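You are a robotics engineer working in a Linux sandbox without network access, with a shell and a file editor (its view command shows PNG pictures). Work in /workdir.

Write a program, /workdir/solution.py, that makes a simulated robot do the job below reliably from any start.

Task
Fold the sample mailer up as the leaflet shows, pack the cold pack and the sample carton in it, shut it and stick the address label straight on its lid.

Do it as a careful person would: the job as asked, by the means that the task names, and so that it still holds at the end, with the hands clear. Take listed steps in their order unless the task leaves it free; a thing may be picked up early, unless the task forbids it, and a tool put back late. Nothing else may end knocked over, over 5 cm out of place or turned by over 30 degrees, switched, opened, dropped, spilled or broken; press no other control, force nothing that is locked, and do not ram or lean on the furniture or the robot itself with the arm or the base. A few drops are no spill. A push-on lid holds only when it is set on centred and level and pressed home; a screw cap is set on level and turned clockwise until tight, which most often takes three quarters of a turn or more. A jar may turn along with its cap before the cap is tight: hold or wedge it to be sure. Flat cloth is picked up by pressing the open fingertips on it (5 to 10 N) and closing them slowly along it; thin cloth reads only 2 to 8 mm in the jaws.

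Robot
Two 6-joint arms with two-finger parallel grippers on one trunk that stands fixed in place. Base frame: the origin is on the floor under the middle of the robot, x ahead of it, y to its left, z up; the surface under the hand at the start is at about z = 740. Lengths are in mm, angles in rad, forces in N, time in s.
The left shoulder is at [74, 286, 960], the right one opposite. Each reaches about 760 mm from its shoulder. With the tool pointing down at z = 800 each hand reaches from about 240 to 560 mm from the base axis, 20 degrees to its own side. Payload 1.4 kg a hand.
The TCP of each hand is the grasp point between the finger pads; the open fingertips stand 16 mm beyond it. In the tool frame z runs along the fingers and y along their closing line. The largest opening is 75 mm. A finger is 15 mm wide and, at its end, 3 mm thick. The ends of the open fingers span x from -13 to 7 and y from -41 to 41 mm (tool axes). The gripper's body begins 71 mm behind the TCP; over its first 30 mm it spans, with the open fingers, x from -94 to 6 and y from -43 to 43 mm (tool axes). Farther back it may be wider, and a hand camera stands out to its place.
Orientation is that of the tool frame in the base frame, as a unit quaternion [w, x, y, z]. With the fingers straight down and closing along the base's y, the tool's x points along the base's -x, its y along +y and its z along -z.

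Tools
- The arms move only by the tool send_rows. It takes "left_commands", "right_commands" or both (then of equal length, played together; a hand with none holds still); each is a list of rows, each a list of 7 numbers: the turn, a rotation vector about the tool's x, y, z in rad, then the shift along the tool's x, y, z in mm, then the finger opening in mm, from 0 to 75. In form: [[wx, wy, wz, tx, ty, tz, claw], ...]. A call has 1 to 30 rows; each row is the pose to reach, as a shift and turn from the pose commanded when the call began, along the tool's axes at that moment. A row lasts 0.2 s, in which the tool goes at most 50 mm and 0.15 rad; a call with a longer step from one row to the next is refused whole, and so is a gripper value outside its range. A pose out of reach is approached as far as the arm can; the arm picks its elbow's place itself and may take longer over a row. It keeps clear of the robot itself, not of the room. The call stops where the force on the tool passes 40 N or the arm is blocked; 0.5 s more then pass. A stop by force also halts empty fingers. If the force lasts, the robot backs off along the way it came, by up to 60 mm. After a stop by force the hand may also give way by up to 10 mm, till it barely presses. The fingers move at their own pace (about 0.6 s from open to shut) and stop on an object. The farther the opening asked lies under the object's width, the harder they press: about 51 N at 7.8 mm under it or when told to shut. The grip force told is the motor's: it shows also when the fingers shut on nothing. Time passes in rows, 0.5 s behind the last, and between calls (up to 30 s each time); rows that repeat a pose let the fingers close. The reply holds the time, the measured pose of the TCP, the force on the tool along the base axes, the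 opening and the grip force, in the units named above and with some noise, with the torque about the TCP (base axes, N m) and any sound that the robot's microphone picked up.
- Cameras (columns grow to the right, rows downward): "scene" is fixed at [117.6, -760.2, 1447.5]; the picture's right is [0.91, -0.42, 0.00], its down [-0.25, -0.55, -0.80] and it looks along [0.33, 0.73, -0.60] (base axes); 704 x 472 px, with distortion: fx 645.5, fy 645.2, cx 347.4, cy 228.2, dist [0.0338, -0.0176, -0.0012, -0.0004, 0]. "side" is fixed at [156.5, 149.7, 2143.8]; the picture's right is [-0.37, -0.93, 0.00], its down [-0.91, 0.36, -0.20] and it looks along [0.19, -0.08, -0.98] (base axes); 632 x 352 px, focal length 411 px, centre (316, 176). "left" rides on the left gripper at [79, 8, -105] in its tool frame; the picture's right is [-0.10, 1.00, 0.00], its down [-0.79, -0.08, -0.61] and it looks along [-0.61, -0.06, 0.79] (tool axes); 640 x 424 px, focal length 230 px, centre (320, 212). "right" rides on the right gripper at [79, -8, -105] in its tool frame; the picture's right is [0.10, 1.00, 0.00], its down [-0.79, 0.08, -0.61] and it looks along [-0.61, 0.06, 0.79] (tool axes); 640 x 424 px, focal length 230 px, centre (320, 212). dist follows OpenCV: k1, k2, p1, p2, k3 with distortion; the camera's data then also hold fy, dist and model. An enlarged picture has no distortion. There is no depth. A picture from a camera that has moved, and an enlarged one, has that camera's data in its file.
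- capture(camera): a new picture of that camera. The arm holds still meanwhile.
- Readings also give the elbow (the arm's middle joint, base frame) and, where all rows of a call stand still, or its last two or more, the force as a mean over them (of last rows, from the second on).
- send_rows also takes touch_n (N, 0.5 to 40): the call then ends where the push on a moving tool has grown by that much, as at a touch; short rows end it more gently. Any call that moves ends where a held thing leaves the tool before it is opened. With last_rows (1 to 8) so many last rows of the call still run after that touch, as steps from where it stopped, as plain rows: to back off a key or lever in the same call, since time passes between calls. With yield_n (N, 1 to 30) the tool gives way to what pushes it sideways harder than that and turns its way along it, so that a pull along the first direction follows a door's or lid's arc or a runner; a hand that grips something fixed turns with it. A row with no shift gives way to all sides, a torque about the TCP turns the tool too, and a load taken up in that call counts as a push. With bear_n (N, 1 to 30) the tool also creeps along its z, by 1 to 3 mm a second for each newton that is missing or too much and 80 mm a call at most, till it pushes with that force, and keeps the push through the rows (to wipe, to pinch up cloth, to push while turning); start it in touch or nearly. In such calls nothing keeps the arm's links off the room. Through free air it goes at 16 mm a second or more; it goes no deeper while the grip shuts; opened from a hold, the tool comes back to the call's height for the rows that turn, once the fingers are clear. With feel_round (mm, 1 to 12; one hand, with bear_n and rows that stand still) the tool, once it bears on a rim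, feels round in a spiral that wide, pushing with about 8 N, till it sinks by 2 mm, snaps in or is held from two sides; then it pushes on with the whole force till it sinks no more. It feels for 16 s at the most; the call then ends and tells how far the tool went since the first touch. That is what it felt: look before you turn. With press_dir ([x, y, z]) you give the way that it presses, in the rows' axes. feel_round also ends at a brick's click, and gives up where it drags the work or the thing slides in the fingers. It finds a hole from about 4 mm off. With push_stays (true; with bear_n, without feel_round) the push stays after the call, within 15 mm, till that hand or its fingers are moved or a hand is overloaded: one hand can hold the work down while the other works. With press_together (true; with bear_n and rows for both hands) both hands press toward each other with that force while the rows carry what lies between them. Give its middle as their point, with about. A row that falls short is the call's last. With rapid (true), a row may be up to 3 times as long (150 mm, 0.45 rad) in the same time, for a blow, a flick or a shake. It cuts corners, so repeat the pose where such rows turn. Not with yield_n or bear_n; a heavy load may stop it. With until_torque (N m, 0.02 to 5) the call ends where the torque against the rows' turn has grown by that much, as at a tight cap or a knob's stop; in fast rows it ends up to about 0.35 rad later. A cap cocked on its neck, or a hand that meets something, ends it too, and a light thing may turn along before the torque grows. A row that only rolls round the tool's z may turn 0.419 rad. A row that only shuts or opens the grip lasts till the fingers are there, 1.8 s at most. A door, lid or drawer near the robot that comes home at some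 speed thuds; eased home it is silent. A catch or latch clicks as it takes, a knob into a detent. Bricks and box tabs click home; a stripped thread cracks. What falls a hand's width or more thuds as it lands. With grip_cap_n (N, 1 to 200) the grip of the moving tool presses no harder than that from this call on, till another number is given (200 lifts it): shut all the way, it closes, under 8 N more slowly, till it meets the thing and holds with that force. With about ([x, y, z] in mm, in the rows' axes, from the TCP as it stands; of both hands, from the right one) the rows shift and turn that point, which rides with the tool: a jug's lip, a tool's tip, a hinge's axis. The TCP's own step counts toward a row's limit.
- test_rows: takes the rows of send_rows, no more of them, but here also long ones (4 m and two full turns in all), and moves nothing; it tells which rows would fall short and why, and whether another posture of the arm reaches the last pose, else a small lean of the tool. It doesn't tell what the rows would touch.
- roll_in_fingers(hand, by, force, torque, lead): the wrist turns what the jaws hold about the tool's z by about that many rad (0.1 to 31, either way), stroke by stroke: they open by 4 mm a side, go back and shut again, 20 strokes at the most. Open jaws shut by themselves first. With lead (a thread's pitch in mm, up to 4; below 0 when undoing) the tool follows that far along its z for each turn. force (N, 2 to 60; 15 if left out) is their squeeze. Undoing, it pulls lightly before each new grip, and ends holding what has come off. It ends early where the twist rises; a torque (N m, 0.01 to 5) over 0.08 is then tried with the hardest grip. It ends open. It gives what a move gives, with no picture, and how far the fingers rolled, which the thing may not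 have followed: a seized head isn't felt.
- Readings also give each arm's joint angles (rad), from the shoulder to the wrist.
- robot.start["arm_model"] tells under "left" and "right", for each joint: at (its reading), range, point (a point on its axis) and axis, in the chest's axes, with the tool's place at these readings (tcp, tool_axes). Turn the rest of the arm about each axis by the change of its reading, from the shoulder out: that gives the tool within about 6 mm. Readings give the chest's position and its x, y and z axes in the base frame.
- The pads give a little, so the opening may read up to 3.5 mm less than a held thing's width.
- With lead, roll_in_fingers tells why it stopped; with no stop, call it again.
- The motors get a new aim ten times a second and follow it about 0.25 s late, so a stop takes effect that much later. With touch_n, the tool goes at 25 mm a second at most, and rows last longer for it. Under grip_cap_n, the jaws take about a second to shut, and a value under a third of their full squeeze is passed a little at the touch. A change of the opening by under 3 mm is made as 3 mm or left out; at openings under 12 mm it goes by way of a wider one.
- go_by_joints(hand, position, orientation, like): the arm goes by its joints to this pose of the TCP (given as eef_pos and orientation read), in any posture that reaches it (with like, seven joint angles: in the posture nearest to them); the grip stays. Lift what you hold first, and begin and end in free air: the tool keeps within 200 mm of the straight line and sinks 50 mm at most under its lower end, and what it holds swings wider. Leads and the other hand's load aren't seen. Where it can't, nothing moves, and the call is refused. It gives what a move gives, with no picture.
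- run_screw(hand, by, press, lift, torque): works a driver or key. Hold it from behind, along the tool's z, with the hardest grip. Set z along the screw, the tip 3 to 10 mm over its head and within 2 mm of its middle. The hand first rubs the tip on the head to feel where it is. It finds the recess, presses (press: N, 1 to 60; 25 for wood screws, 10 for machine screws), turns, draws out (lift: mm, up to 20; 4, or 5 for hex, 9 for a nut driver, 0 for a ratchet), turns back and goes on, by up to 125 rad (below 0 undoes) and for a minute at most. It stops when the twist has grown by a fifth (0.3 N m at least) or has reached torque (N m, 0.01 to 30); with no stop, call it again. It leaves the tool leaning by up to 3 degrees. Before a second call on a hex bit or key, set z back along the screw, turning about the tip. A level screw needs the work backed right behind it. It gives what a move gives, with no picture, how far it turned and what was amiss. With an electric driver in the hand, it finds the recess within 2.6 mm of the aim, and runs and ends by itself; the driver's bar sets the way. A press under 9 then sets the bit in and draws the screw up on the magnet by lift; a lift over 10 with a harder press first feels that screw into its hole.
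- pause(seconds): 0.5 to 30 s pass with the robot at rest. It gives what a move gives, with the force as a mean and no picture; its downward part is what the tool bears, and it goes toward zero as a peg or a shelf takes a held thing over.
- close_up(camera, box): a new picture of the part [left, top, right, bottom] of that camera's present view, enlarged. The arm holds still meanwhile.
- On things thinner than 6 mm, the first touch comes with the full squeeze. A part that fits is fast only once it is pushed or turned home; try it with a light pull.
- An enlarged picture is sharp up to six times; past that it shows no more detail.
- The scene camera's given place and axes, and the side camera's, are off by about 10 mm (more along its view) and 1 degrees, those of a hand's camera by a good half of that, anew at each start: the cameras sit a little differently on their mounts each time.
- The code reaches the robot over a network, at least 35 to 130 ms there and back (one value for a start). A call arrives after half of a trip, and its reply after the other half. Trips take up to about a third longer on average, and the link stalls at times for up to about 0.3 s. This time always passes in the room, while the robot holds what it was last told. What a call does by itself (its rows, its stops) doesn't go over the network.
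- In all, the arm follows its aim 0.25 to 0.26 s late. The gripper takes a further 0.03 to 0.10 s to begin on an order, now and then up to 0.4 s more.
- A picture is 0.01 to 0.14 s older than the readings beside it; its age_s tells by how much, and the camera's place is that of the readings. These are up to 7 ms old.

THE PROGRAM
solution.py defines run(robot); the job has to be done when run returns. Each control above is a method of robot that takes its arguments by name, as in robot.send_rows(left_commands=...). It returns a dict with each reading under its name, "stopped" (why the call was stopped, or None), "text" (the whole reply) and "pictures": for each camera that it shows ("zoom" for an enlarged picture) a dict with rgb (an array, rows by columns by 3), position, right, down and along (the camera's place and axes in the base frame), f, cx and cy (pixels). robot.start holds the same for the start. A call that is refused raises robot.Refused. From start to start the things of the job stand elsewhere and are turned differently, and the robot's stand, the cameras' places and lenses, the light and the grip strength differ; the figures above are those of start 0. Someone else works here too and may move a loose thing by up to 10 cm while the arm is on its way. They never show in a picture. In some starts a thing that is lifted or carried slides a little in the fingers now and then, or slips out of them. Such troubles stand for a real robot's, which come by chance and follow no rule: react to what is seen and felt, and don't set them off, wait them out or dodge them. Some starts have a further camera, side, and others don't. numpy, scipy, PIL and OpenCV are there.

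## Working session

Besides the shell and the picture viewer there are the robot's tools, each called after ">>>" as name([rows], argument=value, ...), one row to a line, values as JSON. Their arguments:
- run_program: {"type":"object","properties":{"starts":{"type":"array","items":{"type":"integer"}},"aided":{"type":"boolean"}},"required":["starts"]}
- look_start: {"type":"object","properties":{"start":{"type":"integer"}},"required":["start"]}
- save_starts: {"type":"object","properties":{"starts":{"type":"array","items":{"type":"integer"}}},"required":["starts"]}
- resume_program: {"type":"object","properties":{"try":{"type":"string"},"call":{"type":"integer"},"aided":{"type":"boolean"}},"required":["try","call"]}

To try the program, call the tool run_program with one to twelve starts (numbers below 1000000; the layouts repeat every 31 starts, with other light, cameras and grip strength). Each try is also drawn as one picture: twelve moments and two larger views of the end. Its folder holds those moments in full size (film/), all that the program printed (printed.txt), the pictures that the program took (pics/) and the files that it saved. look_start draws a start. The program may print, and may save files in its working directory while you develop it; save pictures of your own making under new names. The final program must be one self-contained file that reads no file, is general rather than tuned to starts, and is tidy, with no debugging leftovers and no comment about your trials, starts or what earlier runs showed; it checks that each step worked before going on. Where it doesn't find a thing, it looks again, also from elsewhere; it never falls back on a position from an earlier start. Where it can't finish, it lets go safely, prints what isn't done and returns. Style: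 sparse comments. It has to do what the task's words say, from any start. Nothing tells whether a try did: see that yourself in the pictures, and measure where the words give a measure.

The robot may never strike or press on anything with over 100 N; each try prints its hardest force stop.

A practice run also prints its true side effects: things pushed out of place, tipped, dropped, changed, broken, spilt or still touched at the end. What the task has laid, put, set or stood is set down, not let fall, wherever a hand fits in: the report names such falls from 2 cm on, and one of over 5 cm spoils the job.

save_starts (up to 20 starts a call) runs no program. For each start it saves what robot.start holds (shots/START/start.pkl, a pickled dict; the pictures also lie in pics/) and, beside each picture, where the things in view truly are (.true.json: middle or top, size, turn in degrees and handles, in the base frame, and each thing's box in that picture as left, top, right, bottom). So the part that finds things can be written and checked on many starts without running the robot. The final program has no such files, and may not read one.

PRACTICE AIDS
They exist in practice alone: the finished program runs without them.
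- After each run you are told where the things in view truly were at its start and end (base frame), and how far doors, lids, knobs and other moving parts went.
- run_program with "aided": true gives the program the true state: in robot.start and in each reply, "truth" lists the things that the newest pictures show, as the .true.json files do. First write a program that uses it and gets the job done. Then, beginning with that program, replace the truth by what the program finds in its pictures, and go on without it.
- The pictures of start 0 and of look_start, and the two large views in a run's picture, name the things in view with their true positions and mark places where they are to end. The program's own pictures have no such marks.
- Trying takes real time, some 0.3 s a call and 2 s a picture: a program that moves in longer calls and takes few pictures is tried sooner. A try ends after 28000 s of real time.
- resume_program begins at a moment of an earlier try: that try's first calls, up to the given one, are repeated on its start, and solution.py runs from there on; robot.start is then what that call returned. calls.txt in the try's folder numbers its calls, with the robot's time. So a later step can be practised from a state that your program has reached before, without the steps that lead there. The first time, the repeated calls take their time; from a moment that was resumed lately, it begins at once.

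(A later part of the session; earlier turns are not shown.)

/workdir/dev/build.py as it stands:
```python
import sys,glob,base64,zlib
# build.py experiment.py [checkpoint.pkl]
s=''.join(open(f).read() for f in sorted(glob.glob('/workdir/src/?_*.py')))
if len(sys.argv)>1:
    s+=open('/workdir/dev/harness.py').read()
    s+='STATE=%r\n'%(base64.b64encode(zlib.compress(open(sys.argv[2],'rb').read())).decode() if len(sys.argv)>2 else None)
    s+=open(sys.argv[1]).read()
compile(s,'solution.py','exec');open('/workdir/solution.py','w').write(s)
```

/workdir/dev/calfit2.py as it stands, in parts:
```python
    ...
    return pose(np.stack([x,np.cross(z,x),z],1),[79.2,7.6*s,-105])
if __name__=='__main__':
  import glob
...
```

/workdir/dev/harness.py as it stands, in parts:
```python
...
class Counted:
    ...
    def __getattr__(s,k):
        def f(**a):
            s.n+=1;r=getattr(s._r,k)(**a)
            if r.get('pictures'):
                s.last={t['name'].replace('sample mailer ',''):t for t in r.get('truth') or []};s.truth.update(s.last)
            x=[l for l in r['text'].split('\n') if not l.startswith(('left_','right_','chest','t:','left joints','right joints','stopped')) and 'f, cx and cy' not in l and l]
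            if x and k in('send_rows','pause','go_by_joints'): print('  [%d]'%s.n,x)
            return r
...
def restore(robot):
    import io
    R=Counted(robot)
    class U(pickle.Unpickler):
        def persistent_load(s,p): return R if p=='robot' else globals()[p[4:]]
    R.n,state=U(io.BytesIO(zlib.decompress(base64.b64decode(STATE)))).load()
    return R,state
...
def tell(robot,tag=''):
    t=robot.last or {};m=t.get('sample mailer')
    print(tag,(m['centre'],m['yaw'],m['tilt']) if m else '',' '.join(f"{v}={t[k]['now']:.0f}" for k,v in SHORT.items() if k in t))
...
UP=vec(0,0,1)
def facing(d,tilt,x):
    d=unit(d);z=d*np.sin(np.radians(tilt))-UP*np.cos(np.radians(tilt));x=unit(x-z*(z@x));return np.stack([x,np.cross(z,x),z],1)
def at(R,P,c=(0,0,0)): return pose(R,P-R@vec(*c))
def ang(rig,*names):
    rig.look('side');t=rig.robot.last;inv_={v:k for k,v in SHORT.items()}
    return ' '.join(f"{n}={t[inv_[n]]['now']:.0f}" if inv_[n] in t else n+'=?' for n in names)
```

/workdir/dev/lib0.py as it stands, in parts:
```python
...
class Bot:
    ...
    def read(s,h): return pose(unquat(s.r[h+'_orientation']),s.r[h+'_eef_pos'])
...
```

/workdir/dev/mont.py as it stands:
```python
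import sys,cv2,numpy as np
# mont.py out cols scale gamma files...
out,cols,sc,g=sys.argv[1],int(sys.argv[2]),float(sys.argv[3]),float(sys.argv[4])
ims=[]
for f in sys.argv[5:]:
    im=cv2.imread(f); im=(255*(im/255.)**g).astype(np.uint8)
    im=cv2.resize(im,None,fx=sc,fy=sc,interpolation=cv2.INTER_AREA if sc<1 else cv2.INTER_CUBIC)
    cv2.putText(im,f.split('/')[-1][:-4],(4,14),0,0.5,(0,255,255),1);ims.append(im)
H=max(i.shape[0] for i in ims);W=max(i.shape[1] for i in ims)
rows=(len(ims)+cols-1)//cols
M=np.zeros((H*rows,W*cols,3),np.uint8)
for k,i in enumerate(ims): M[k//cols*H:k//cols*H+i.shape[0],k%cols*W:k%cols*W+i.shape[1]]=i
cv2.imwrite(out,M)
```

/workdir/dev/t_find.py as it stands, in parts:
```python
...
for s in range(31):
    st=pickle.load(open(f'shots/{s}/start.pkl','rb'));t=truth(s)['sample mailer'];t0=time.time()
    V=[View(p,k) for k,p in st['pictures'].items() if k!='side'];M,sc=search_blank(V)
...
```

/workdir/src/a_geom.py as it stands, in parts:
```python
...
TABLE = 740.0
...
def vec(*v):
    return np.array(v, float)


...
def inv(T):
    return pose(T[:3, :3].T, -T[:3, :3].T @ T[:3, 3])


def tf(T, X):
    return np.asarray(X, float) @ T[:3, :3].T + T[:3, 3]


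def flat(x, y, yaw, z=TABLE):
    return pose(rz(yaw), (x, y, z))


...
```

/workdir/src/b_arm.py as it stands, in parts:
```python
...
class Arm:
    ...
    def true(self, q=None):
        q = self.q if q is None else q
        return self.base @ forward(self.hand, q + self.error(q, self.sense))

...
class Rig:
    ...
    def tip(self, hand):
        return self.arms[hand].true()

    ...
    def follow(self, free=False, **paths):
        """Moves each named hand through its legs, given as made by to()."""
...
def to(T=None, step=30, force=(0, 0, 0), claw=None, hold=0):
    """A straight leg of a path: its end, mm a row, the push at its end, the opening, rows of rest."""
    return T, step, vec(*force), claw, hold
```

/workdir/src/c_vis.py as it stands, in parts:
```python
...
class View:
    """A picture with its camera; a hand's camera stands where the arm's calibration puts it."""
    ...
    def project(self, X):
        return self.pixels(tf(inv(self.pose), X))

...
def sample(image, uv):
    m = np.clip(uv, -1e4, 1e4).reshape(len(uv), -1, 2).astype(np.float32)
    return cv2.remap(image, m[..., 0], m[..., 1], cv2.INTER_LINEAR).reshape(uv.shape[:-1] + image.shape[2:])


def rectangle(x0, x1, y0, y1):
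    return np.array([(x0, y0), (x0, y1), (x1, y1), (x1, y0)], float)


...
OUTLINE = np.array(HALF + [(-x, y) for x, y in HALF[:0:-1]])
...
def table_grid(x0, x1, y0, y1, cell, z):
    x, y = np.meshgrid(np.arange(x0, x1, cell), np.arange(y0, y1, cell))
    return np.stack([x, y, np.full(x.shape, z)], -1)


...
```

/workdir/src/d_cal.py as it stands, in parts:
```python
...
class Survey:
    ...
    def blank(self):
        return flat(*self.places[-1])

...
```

View /workdir/runs/003_start0/leaf_a.png

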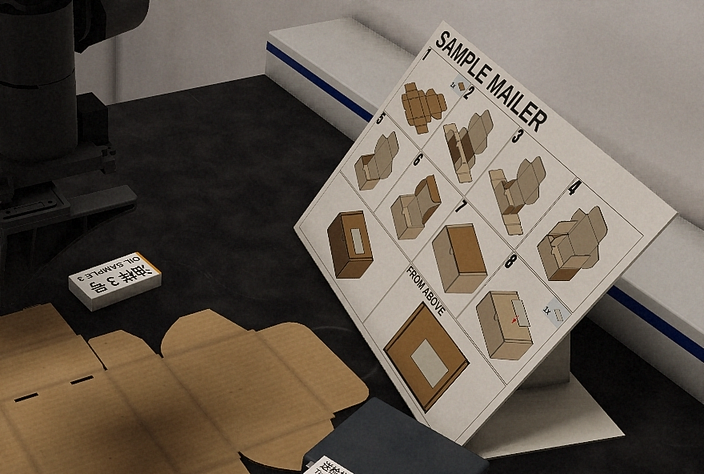

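```bash
cd /workdir; cat runs/013_start16/printed.txt | head -60; cat runs/012_start16/printed.txt | head -60; cat dev/e6.py
```

```text
  walk [-99.1 -86.5  42.1] [-0.5  0.6 -1.6] LFE=7
  free [-155.7  -87.8    7.4] [1.5 0.7 0.5] LFE=7
  fold 90 [-95.2 -87.4  45.5] [-1.5 -1.3 -0.3] LFE=81
  free [-154.9  -87.4    5.7] [ 0.2 -1.9  1.2] LFE=40
  fold 120 [-69.8 -86.   33.1] [-2.4 -1.8  1.1] LFE=118
  free [-156.3  -86.7    6.7] [ 1.4 -2.1  0.7] LFE=61
  fold 150 [-53.3 -86.9  20.4] [-1.2 -2.3  1.9] LFE=151
  free [-156.   -86.9    6.3] [ 0.4 -2.3  0.5] LFE=79
  later [-156.   -86.9    6.3] [ 0.4 -2.3  0.5] LFE=79
  walk [-170.7   -1.2   43.9] [-0.1  0.9 -0.5] LO=1 LT=-0 LI=-0
  free [-240.    -0.6    5.1] [ 0.3 -0.3  1. ] LO=1 LT=-0 LI=-0
  fold 90 [-179.    -1.4   57.7] [-5.   0.7  7.8] LO=-0 LT=18 LI=53
  free [-241.1   -3.2    4.9] [ 0.1 -3.   1.1] LO=-0 LT=5 LI=18
  later [-241.1   -3.2    4.9] [ 0.1 -3.   1.1] LO=-0 LT=5 LI=18
CK end 63 160s
  A down [-151.6  -86.6    0.2] [-1.8  0.8  5.1]
  A in [-139.6  -85.8   -0.3] [-8.8  2.   1.3]
Ain ([441.0, 112.0, 741.0], -89.0, 0) FW=0 BW=-0 LFE=0 RFE=0 RBE=0 LO=0 LT=-0 LI=-0 RO=0 RT=-0 RI=-0
  A 0 [-139.6  -86.     0.2] [-8.4  1.3 -1.6]
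  A 2 [-139.6  -86.4    1.6] [-8.8 -0.5 -1.5]
  A 4 [-139.6  -86.     3.6] [-7.1 -0.7 -1.6]
  A 7 [-139.4  -86.     7.6] [-7.   0.1 -1.6]
  A 12 [-138.6  -86.6   11.5] [-6.5  0.1 -0.6]
Aup ([441.0, 112.0, 741.0], -89.0, 0) FW=0 BW=-0 LFE=12 RFE=0 RBE=0 LO=0 LT=-0 LI=-0 RO=0 RT=-0 RI=-0
  B down [-153.9  -88.1   -0.3] [-2.6  1.3  6. ]
  B in [-139.1  -85.3   -0.2] [-7.   0.8  0.1]
Bin ([441.0, 112.0, 741.0], -89.0, 0) FW=0 BW=-0 LFE=-0 RFE=0 RBE=0 LO=0 LT=-0 LI=-0 RO=0 RT=-0 RI=-0
  B 0 [-139.1  -85.7   -0.2] [-8.   1.  -1.1]
  B 2 [-139.1  -85.4    1.6] [-8.3 -0.3 -1. ]
  B 4 [-139.1  -85.4    4.1] [-5.9  0.3 -0.8]
  B 7 [-138.7  -85.3    6.2] [-6.   0.4 -1.2]
  B 12 [-119.1  -88.4   17. ] [-0.3 -0.2 -1.5]
Bup ([441.0, 112.0, 741.0], -89.0, 0) FW=0 BW=-0 LFE=-0 RFE=0 RBE=0 LO=0 LT=-0 LI=-0 RO=0 RT=-0 RI=-0
  C down [-152.9  -87.9    1.2] [-1.1 -3.2  4.6]
  C in [-139.7  -83.5    0.8] [-5.4  1.   0. ]
Cin ([441.0, 112.0, 741.0], -89.0, 0) FW=0 BW=-0 LFE=0 RFE=0 RBE=0 LO=0 LT=-0 LI=0 RO=0 RT=-0 RI=-0
  C 0 [-140.1  -84.1    1.2] [-6.8  0.6  0.3]
  C 2 [-140.2  -83.7    1.7] [-6.9  1.1 -1.7]
  C 4 [-139.9  -85.4    3.1] [-7.4  1.  -1.2]
  C 7 [-128.2  -91.4   12.1] [-1.4  1.1 -2.1]
  C 12 [-127.6  -91.4   17.3] [-1.1  0.5 -0.8]
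Cup ([441.0, 112.0, 741.0], -88.0, 0) FW=0 BW=0 LFE=1 RFE=0 RBE=0 LO=0 LT=-0 LI=-0 RO=0 RT=-0 RI=-0
UP=vec(0,0,1)
def facing(d,tilt,x):
    d=unit(d);z=d*np.sin(np.radians(tilt))-UP*np.cos(np.radians(tilt));x=unit(x-z*(z@x));return np.stack([x,np.cross(z,x),z],1)
def at(R,P,c=(0,0,0)): return pose(R,P-R@vec(*c))
def run(robot):
    robot,(rig,sv)=restore(robot);M=sv.blank()
    def scoop(H,d,L,tilt,gap,tag,push=3):
        H=tf(M,H);d=M[:3,:3]@d;R=facing(d,tilt,vec(-1,0,0));c=vec(0,(gap/2+1.5)*np.sign(-R[2,1]) if gap else 0,0)
        P=lambda r,a,up=0:at(R,H-d*r*np.cos(np.radians(a))+UP*(r*np.sin(np.radians(a))+up),c)
        F=lambda a:push*(d*np.cos(np.radians(a))-UP*np.sin(np.radians(a)))
        def w(t): print(' ',tag,t,tf(inv(M),tf(rig.tip('left'),c)),M[:3,:3].T@rig.reply['left_wrist_force'])
        rig.follow(free=True,left=[to(P(L+12,0,40),45,claw=gap),to(P(L+12,0,15),20),to(P(L+12,0,-1.5),5)]);w('down')
        rig.follow(left=[to(P(L-2,0,-1.5),4),to(P(L-2,0,-1.5),force=F(0),hold=1)]);w('in');tipcam(rig,'left',tag+'in')
        for up in (0,2,4,7,12):
            rig.follow(left=[to(P(L-2,0,up),2,F(0),hold=1)]);w(up)
        tipcam(rig,'left',tag+'up')
        rig.follow(left=[to(P(L+12,0,10),10),to(P(L+12,0,40),20)])
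    scoop((-85,-85,0),vec(1,0,0),55.4,20,0,'A',6)
    scoop((-85,-85,0),vec(1,0,0),55.4,25,30,'B',6)
    scoop((-85,-85,0),vec(1,0,0),55.4,55,50,'C',4)
```

```bash
cd /workdir; ls runs/012_start16 runs/011_start16; python3 dev/mont.py tmp/a.png 3 0.7 0.5 runs/012_start16/v0[0-5]*.jpg
```

```text
runs/011_start16:
calls.txt
ck_cal.pkl
ck_end.pkl
ck_hold.pkl
film
film.png
pics
printed.txt
solution.py
v00_LFEin.jpg
v01_LFEup.jpg
v02_LFEarc.jpg
v03_LFEfree.jpg
v04_LBEin.jpg
v05_LBEup.jpg
v06_LBEarc.jpg
v07_LBEfree.jpg
v08_LIin.jpg
v09_LIup.jpg
v10_LIarc.jpg
v11_LIfree.jpg

runs/012_start16:
calls.txt
film
film.png
pics
printed.txt
solution.py
v00_Ain.jpg
v01_Aup.jpg
v02_Bin.jpg
v03_Bup.jpg
v04_Cin.jpg
v05_Cup.jpg
```

View /workdir/tmp/a.png

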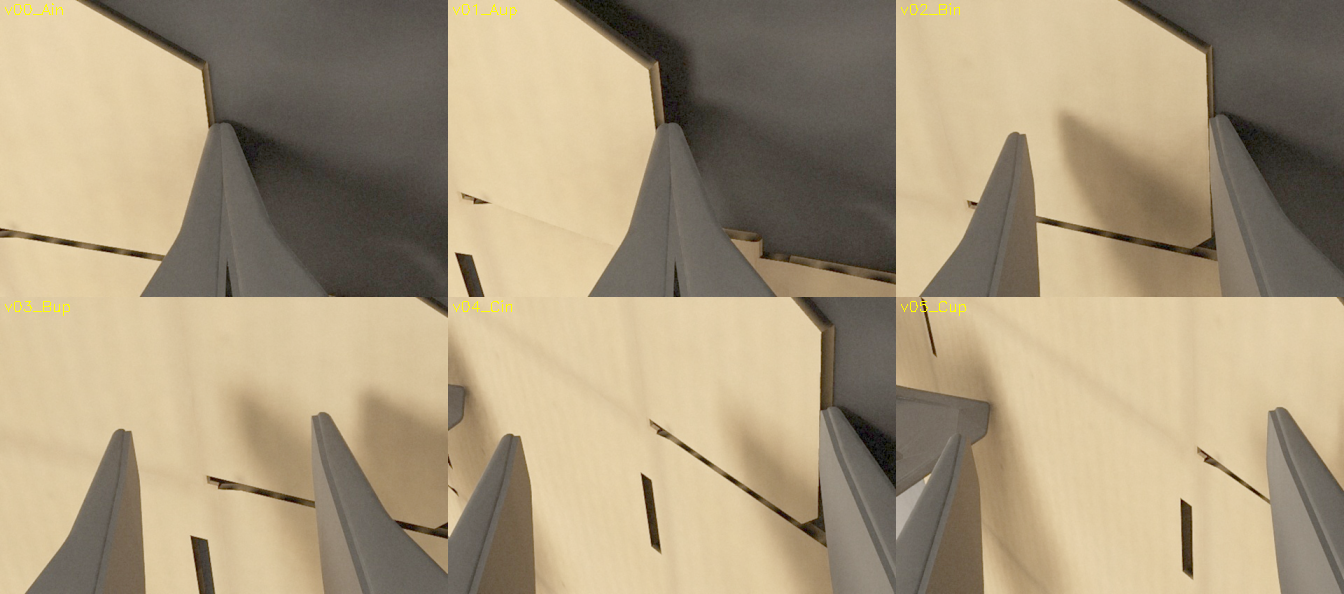

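```bash
cd /workdir; cat > dev/e8.py <<'E'
def run(robot):
    robot,(rig,sv)=restore(robot);M=sv.blank()
    rig.follow(right=[to(force=(0,0,-16),hold=1)])
    def test(H,d,L,name,tilt,gap,push,step,x=vec(-1,0,0),end=40):
        H=tf(M,H);d=M[:3,:3]@d;R=facing(d,tilt,x);c=vec(0,(gap/2+1.5)*np.sign(-(R[:,1]@d)) if gap else 0,0)
        P=lambda r,a,up=0:at(R,H-d*r*np.cos(np.radians(a))+UP*(r*np.sin(np.radians(a))+up),c)
        F=lambda a:push*(d*np.cos(np.radians(a))-UP*np.sin(np.radians(a)))
        def w(): 
            p=tf(rig.tip('left'),c)-H;return f"r={np.hypot(p@d,p[2]):.0f} a={np.degrees(np.arctan2(p[2],-p@d)):.0f}"
        rig.follow(free=True,left=[to(P(L+12,0,70),45,claw=gap),to(P(L+12,0,15),20),to(P(L+12,0,-1.5),5)])
        rig.follow(left=[to(P(L,0,-1.5),4),to(P(L,0,-1.5),force=F(0)+vec(0,0,-1),hold=1)]);a=w()
        rig.follow(left=[to(P(L,10),step,F(10))]+[to(P(L,k),step,F(k)) for k in range(20,end+1,10)])
        print(name,tilt,gap,push,step,'|',a,'|',w(),(M[:3,:3].T@rig.reply['left_wrist_force']).round(),ang(rig,*name),end=' | ')
        rig.follow(left=[to(P(L,end)),to(P(L+15,end),10),to(P(L+15,0,70),20)]);print(ang(rig,*name),end=' | ')
        rig.follow(left=[to(P(L-15,0,60),20),to(P(L-15,0,2),8),to(force=(0,0,-4),hold=1),to(P(L-15,0,70),20)]);print(ang(rig,*name))
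    for tilt,gap,push,step in ((5,0,6,3),(20,0,10,3),(3,30,6,3),(10,30,10,3)):
        test((-85,-85,0),vec(1,0,0),55.4,['LFE'],tilt,gap,push,step)
        test((-158,0,0),vec(1,0,0),62,['LO','LT','LI'],tilt,gap,push,step)
    tell(robot)
E
python3 dev/build.py dev/e8.py runs/011_start16/ck_hold.pkl
```

```text
(no output)
```

>>> resume_program(try="011_start16", call=29, aided=true)

```text
start 16: the program ran to its end; ended at 200 s after 65 calls; force stops 0; side effects: parcel is still touched; picture: runs/014_start16/film.png
truly, at the start (base frame, mm): sample mailer middle [441.0, 112.0, 741.0], turned -89.0 degrees; cold pack middle [543.0, 429.0, 749.0], turned 109.0 degrees; sample mailer inside top [445.0, 112.0, 743.0], turned -89.0 degrees; sample carton middle [361.0, 412.0, 749.0], turned 177.0 degrees; address label middle [485.0, -301.0, 816.0], turned -54.0 degrees; sample mailer right front ear middle [355.0, -1.0, 741.0], turned to -0.0 degrees (shut 90.0, open 0.0); sample mailer left front ear middle [349.0, 221.0, 741.0], turned to -0.0 degrees (shut 90.0, open 0.0); sample mailer left inner wall middle [437.0, 301.0, 741.0], turned to 0.0 degrees (shut 90.0, open 0.0); sample mailer left wall top middle [437.0, 267.0, 741.0], turned to 0.0 degrees (shut 90.0, open 0.0); sample mailer left outer wall middle [438.0, 232.0, 741.0], turned to -0.0 degrees (shut 90.0, open 0.0); sample mailer front wall middle [351.0, 110.0, 741.0], turned to 0.0 degrees (shut 90.0, open 0.0); sample mailer right wall top middle [445.0, -43.0, 741.0], turned to 0.0 degrees (shut 90.0, open 0.0); sample mailer right outer wall middle [444.0, -8.0, 741.0], turned to -0.0 degrees (shut 90.0, open 0.0); sample mailer right inner wall middle [446.0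, -77.0, 741.0], turned to 0.0 degrees (shut 90.0, open 0.0); sample mailer left back ear middle [528.0, 225.0, 741.0], turned to 0.0 degrees (shut 90.0, open 0.0); sample mailer right back ear middle [533.0, 3.0, 741.0], turned to 0.0 degrees (shut 90.0, open 0.0)
truly, at the end (base frame, mm): sample mailer middle [441.0, 112.0, 741.0], turned -89.0 degrees; cold pack middle [543.0, 429.0, 749.0], turned 109.0 degrees; sample mailer inside top [445.0, 112.0, 743.0], turned -89.0 degrees; sample carton middle [361.0, 412.0, 749.0], turned 177.0 degrees; address label middle [485.0, -301.0, 816.0], turned -54.0 degrees; sample mailer front wall middle [351.0, 110.0, 742.0], turned to 0.0 degrees (shut 90.0, open 0.0); sample mailer left inner wall middle [437.0, 301.0, 742.0], turned to 0.4 degrees (shut 90.0, open 0.0); sample mailer right outer wall middle [445.0, -8.0, 742.0], turned to 0.0 degrees (shut 90.0, open 0.0); sample mailer left wall top middle [438.0, 267.0, 742.0], turned to -0.5 degrees (shut 90.0, open 0.0); sample mailer right front ear middle [355.0, -1.0, 742.0], turned to 0.0 degrees (shut 90.0, open 0.0); sample mailer left outer wall middle [438.0, 232.0, 742.0], turned to 0.0 degrees (shut 90.0, open 0.0); sample mailer back wall middle [532.0, 114.0, 741.0], turned to -0.0 degrees (shut 90.0, open 0.0); sample mailer right wall top middle [445.0, -43.0, 742.0], turned to -0.0 degrees (shut 90.0, open 0.0); sample mailer right back ear middle [533.0, 3.0, 742.0], turned to 0.0 degrees (shut 90.0, open 0.0); sample mailer left front ear middle [349.0, 220.0, 748.0], turned to 13.6 degrees (shut 90.0, open 0.0); sample mailer left back ear middle [528.0, 225.0, 742.0], turned to 0.0 degrees (shut 90.0, open 0.0)
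truly, parts that move: sample mailer right front ear turns from 90 (shut) to 0 (open) degrees: -0 at the start, -0 to -0 on the way, 0 at the end; sample mailer left front ear turns from 90 (shut) to 0 (open) degrees: -0 at the start, -0 to 68.4 on the way, 13.6 at the end; sample mailer left inner wall turns from 90 (shut) to 0 (open) degrees: 0 at the start, -0.3 to 15.3 on the way, 0.4 at the end; sample mailer left wall top turns from 90 (shut) to 0 (open) degrees: 0 at the start, -0.5 to 14.9 on the way, -0.5 at the end; sample mailer left outer wall turns from 90 (shut) to 0 (open) degrees: -0 at the start, -0 to 4.8 on the way, 0 at the end; sample mailer front wall turns from 90 (shut) to 0 (open) degrees: 0 at the start, 0 to 0 on the way, 0 at the end; sample mailer right wall top turns from 90 (shut) to 0 (open) degrees: 0 at the start, 0 to 0 on the way, -0 at the end; sample mailer right outer wall turns from 90 (shut) to 0 (open) degrees: -0 at the start, -0 to -0 on the way, 0 at the end
['LFE'] 5 0 6 3 | r=55 a=-1 | r=55 a=39 [-7. -0.  2.] LFE=41 | LFE=16 | LFE=9
['LO', 'LT', 'LI'] 5 0 6 3 | r=61 a=-1 | r=63 a=34 [-6.  0. -0.] LO=5 LT=12 LI=12 | LO=0 LT=-0 LI=-0 | LO=0 LT=-0 LI=0
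['LFE'] 20 0 10 3 | r=53 a=1 | r=42 a=56 [-2.  0.  0.] LFE=65 | LFE=30 | LFE=13
['LO', 'LT', 'LI'] 20 0 10 3 | r=59 a=-0 | r=37 a=73 [ 0.  1. -1.] LO=0 LT=0 LI=1 | LO=0 LT=0 LI=1 | LO=0 LT=-0 LI=0
['LFE'] 3 30 6 3 | r=54 a=1 | r=54 a=38 [-5.  0.  2.] LFE=37 | LFE=19 | LFE=11
['LO', 'LT', 'LI'] 3 30 6 3 | r=61 a=-0 | r=38 a=52 [ 0.  1. -1.] LO=0 LT=-0 LI=0 | LO=0 LT=-0 LI=0 | LO=0 LT=-0 LI=0
['LFE'] 10 30 10 3 | r=51 a=-0 | r=34 a=60 [-2.  0. -1.] LFE=68 | LFE=33 | LFE=14
['LO', 'LT', 'LI'] 10 30 10 3 | r=58 a=-1 | r=59 a=32 [-8.  0.  2.] LO=-0 LT=15 LI=15 | LO=0 LT=-0 LI=1 | LO=0 LT=-0 LI=0
 ([441.0, 112.0, 741.0], -89.0, 0) FW=0 BW=-0 LFE=14 RFE=0 LBE=0 RBE=0 LO=0 LT=-0 LI=0 RO=0 RT=-0
```

```bash
cd /workdir; cat > dev/lay.py <<'E'
import json,glob,pickle,numpy as np,cv2
exec(''.join(open(f).read() for f in sorted(glob.glob('/workdir/src/?_*.py'))))
def truth(s):
    d={}
    for f in glob.glob(f'/workdir/shots/{s}/pics/*.true.json'):
        j=json.load(open(f))
        for t in (j if isinstance(j,list) else j.get('things')): d[t['name']]=t
    return d
if __name__=='__main__':
    tiles=[]
    for s in range(31):
        st=pickle.load(open(f'shots/{s}/start.pkl','rb'));d=truth(s)
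        vs=[View(p,k) for k,p in st['pictures'].items()]
        g=table_grid(50,900,-600,700,4,TABLE)[::-1,::-1].transpose(1,0,2)
        v=next((v for v in vs if v.name=='side'),None) or next(v for v in vs if v.name=='scene')
        im=(255*(sample(v.rgb,v.project(g))/255.)**.55).astype(np.uint8)[:,:,::-1].copy()
        px=lambda P:np.round(np.c_[(700-P[:,1])/4,(900-P[:,0])/4]).astype(np.int32)
        cv2.polylines(im,[px(tf(flat(360,0,-90),np.c_[OUTLINE,0*OUTLINE[:,0]]))],True,(0,255,0))
        for n,c in (('address label',(0,0,255)),('cold pack',(255,255,0)),('sample carton',(255,0,255))):
            if n in d:
                t=d[n];r=rectangle(-t['size'][0]/2,t['size'][0]/2,-t['size'][1]/2,t['size'][1]/2)
                cv2.polylines(im,[px(tf(flat(*t['centre'][:2],t['yaw']),np.c_[r,0*r[:,0]]))],True,c)
        cv2.putText(im,f'{s} {v.name}',(2,12),0,.45,(0,255,255));tiles.append(im)
        print(s,*[(np.array(d[n]['centre'][:2]).astype(int).tolist(),int(d[n]['yaw'])) if n in d else None for n in('sample mailer','address label')],end='; ')
    tiles+=[tiles[0]*0]*4
    cv2.imwrite('tmp/a.png',np.vstack([np.hstack(tiles[i:i+5]) for i in range(0,35,5)]))
E
python3 dev/lay.py
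```

```text
0 ([392, -102], -89) ([537, -322], -70); 1 ([504, 105], -164) ([543, -312], -119); 2 ([453, 106], -95) ([457, -328], -52); 3 ([540, -55], 63) ([432, -361], -118); 4 ([474, 64], 138) ([655, -391], -56); 5 ([387, 43], -11) ([537, -177], -89); 6 ([407, -3], -98) ([641, -278], -96); 7 ([344, 135], -82) ([425, -259], -57); 8 ([451, 19], -155) ([413, -388], -55); 9 ([426, 170], 2) ([582, -142], -130); 10 ([465, 16], 121) ([486, -392], -127); 11 ([424, 235], 174) ([531, -207], -60); 12 ([411, 109], -119) ([513, -202], -122); 13 ([442, 144], -107) ([547, -182], -103); 14 ([431, -21], -107) ([482, -318], -96); 15 ([431, 145], 57) ([417, -281], -84); 16 ([441, 112], -89) ([485, -301], -54); 17 ([529, -86], 124) ([546, -391], -74); 18 ([376, 134], -76) ([495, -149], -103); 19 ([343, -11], -109) ([387, -309], -122); 20 ([343, 57], -73) ([302, -342], -54); 21 ([446, 135], 27) ([447, -219], -126); 22 ([338, 105], -105) ([528, -309], -102); 23 ([404, 9], -26) ([414, -316], -91); 24 ([437, 61], -51) ([475, -290], -114); 25 ([394, 57], -34) ([428, -335], -73); 26 ([532, -32], 120) ([448, -380], -95); 27 ([423, 20], -24) ([557, -226], -106); 28 ([410, 21], -109) ([406, -326], -90); 29 ([295, -54], -73) ([561, -289], -113); 30 ([340, 9], -104) ([487, -287], -110); 
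```

View /workdir/tmp/a.png

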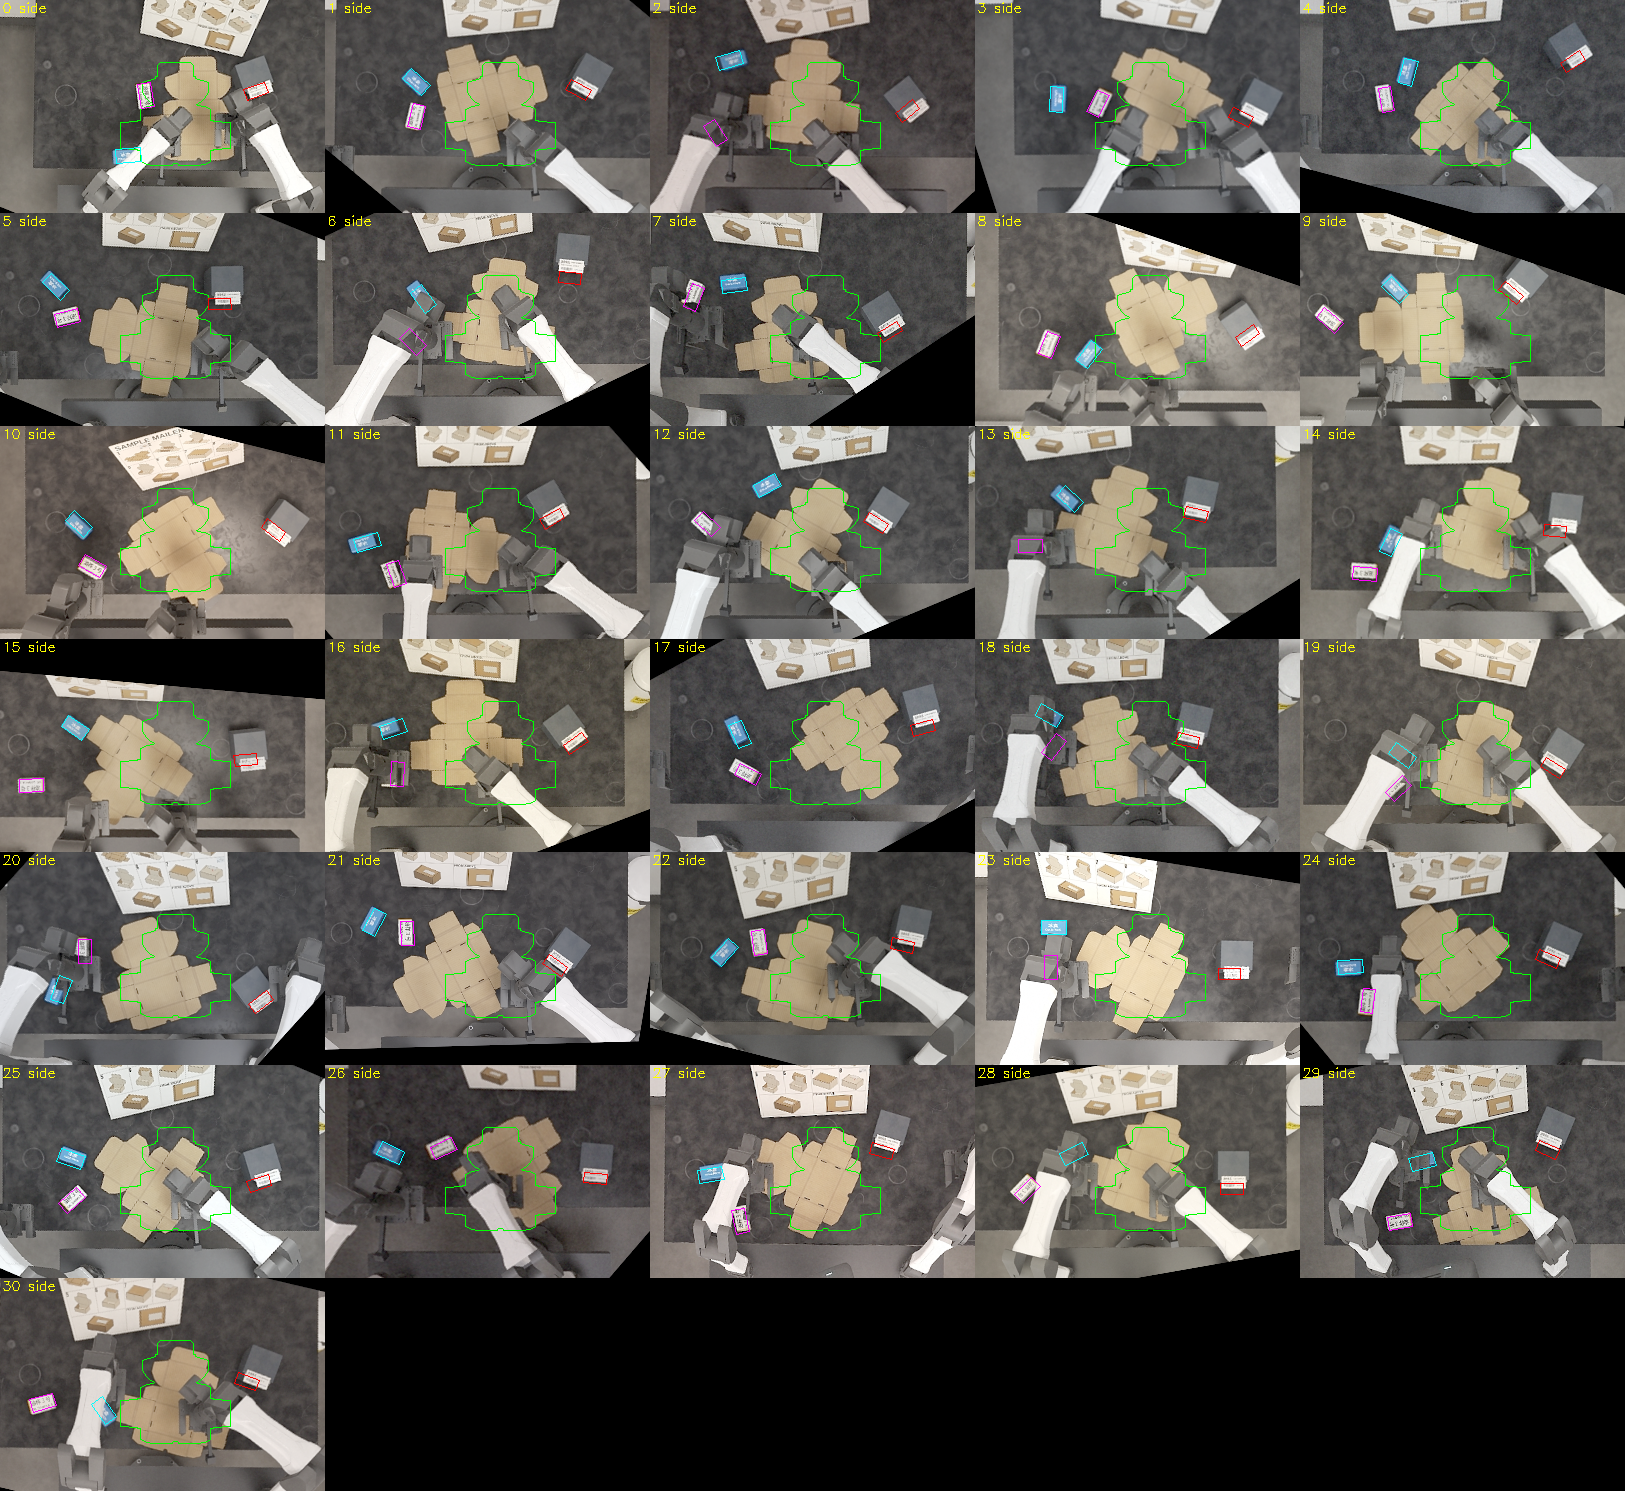

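```bash
cd /workdir; ls runs/014_start16/film; python3 dev/mont.py tmp/a.png 2 1.0 0.55 runs/014_start16/film/0[1458]*.png
```

```text
00_0s.png
01_17s.png
02_39s.png
03_58s.png
04_73s.png
05_86s.png
06_105s.png
07_119s.png
08_136s.png
09_155s.png
10_185s.png
11_200s.png
```

View /workdir/tmp/a.png

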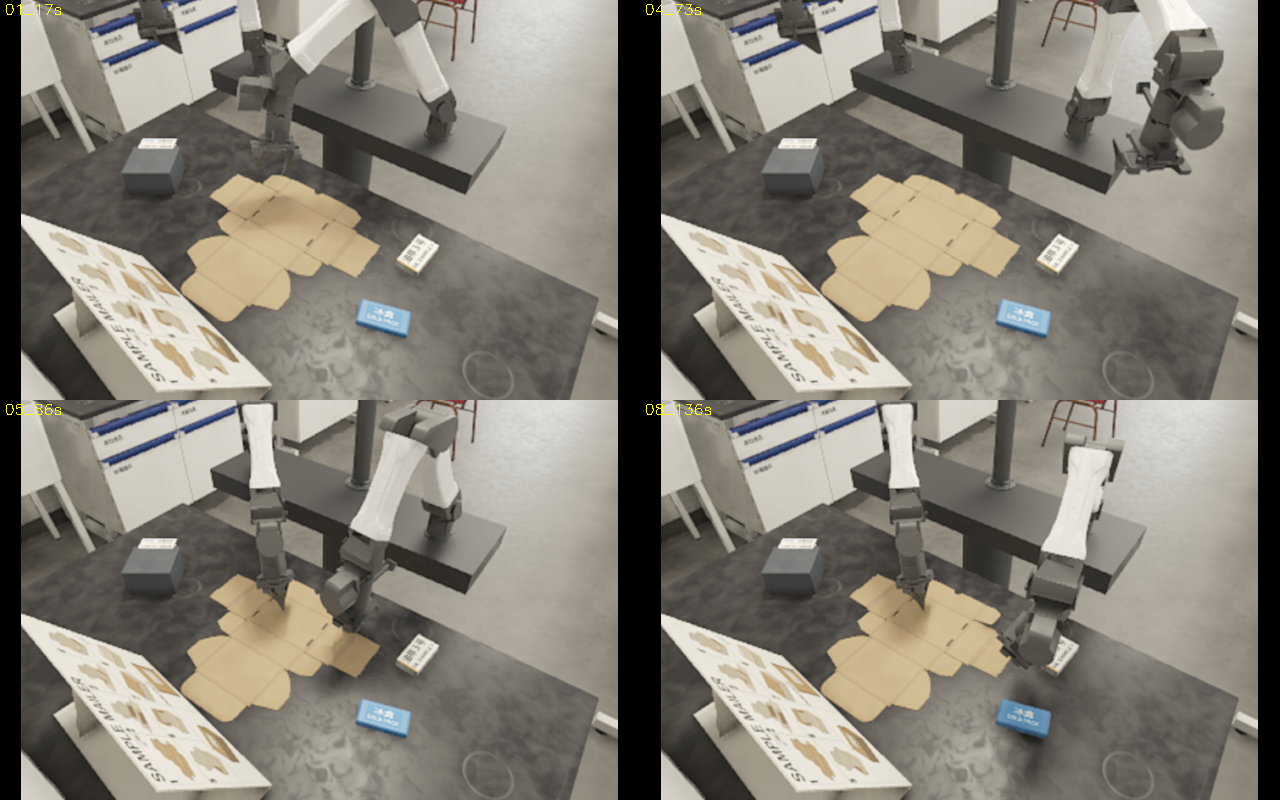

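```bash
cd /workdir; cat > dev/beam.py <<'E'
import sys;sys.path.insert(0,'dev')
from lay import *
tiles=[]
for s in (16,26,10):
    st=pickle.load(open(f'shots/{s}/start.pkl','rb'))
    for k in('scene','side'):
        v=View(st['pictures'][k],k);im=cv2.resize((255*(v.rgb/255.)**.55).astype(np.uint8)[:,:,::-1].copy(),None,fx=1.1,fy=1.1)
        for z in(833,893):
            r=rectangle(-40,130,-400,400);P=np.concatenate([np.linspace(a,b,20) for a,b in zip(r,np.roll(r,-1,0))])
            P=np.c_[P,np.full(len(P),z)];ok=tf(inv(v.pose),P)[:,2]>50
            for u in v.project(P[ok]): cv2.circle(im,tuple(np.round(u*1.1).astype(int).clip(-9999,9999).tolist()),1,(0,0,255) if z>850 else (0,255,0),-1)
        t=np.zeros((520,780,3),np.uint8);t[:im.shape[0],:im.shape[1]]=im[:520,:780];tiles.append(t)
cv2.imwrite('tmp/a.png',np.vstack([np.hstack(tiles[i:i+2]) for i in (0,2,4)]))
print(st.keys());print(st['text'][:1500])
E
python3 dev/beam.py
```

```text
dict_keys(['stopped', 'text', 't', 'left_eef_pos', 'left_orientation', 'left_wrist_force', 'left_torque', 'left_finger_gap', 'left_gripper_force', 'left_joint angles', 'left_elbow', 'right_eef_pos', 'right_orientation', 'right_wrist_force', 'right_torque', 'right_finger_gap', 'right_gripper_force', 'right_joint angles', 'right_elbow', 'chest position', 'chest axes', 'pictures', 'arm_model'])
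t: 0.0
left_eef_pos: [319.7, 234.1, 997.2]
left_orientation: [0.003, 0.003, 1.0, 0.0]
left_wrist_force: [0.6, -0.4, -0.7]
left_torque: [-0.01, 0.03, 0.03]
left_finger_gap: 75.0
left_gripper_force: 0.0
left_joint angles: [0.215, 0.145, 0.0, 1.6, 1.391, 1.573, 0.209]
left_elbow: [116.8, 288.0, 1221.0]
right_eef_pos: [262.1, -66.1, 983.4]
right_orientation: [-0.002, -0.009, 1.0, 0.007]
right_wrist_force: [-0.2, 0.3, 0.5]
right_torque: [-0.02, 0.02, 0.0]
right_finger_gap: 75.0
right_gripper_force: 0.1
right_joint angles: [0.756, 0.255, 0.0, 1.524, 1.356, 1.559, 0.738]
right_elbow: [122.9, -240.9, 1215.0]
chest position: [0.1, 0.2, 959.9]
chest axes: [[1.0, -0.0004, 0.0], [0.0004, 1.0, 0.0], [0.0, 0.0, 1.0]]
```

View /workdir/tmp/a.png

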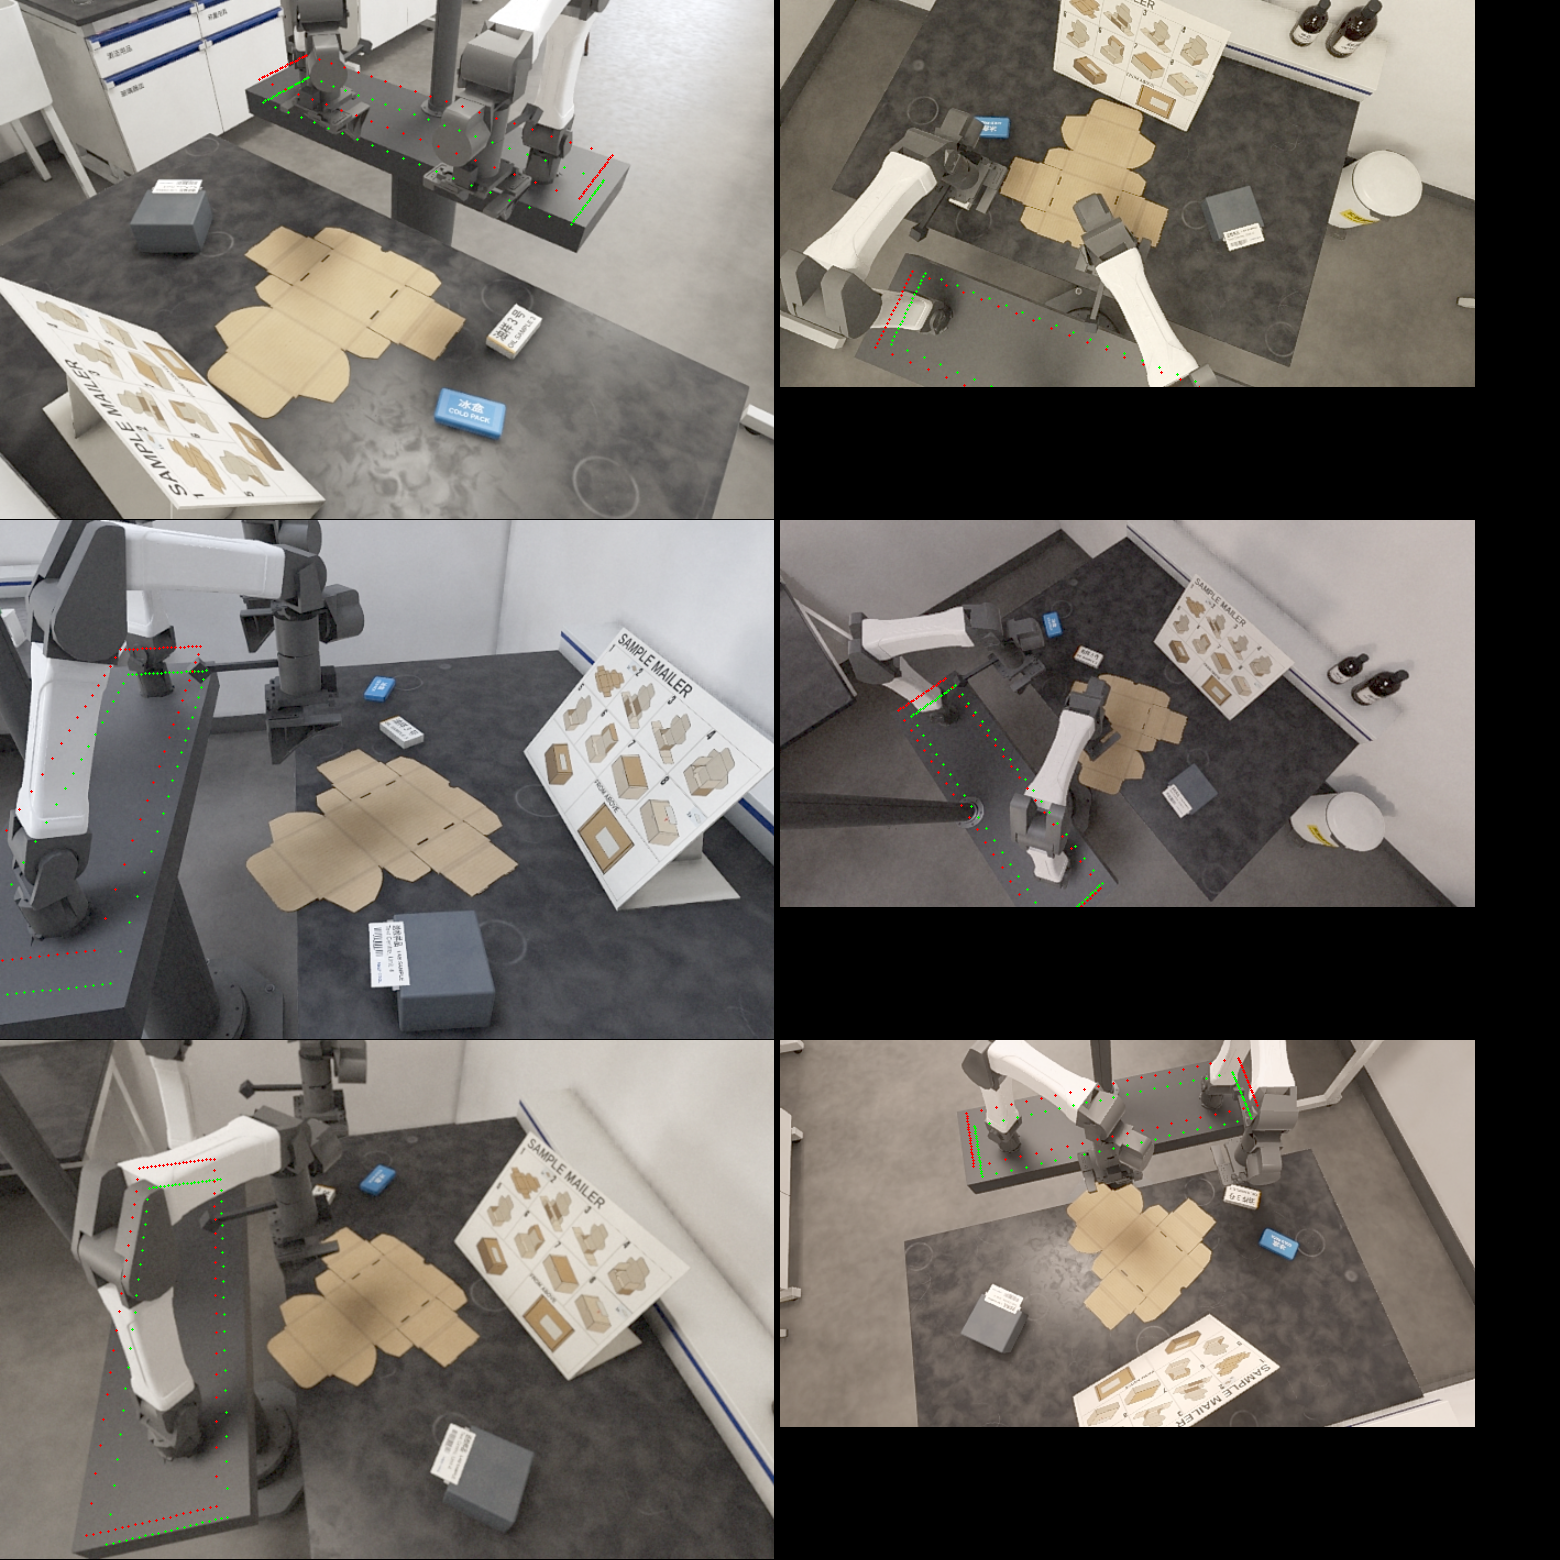

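```bash
cd /workdir; cat > dev/tri.py <<'E'
import sys;sys.path.insert(0,'dev')
from lay import *
def tri(vs,us,x0=(300,0,800)):
    r=least_squares(lambda X:np.concatenate([v.project(X)-u for v,u in zip(vs,us)]),np.array(x0,float));return r.x.round(),abs(r.fun).max().round(1)
def onz(v,u,z): return least_squares(lambda X:v.project(np.r_[X,z])-u,[400.,0]).x.round()
if __name__=='__main__':
    st=pickle.load(open('shots/16/start.pkl','rb'));a,b=[View(st['pictures'][k],k) for k in('scene','side')]
    f=lambda x,y:vec(x,y)/1.1
    print(tri((a,b),(f(577,234),f(128,254))),tri((a,b),(f(629,164),f(76,357))))
    print('feeder',[onz(b,f(x-780,y),815) for x,y in((1203,200),(1250,187),(1262,231),(1214,244))])
    print('table',[onz(b,f(x-780,y),740) for x,y in((833,190),(1290,366))],[onz(a,f(x,y),740) for x,y in((212,134),(750,387))])
    print('leaflet',[tri((a,b),(f(*p),f(q[0]-780,q[1]))) for p,q in(((325,500),(1054,73)),)])
E
python3 dev/tri.py
```

```text
(array([165., 431., 853.]), np.float64(6.9)) (array([-78., 435., 868.]), np.float64(2.9))
feeder [array([ 535., -163.]), array([ 609., -263.]), array([ 512., -324.]), array([ 440., -223.])]
table [array([227., 777.]), array([ 233., -502.])] [array([ 214., -520.]), array([229., 756.])]
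leaflet [(array([763., 336., 757.]), np.float64(4.3))]
```

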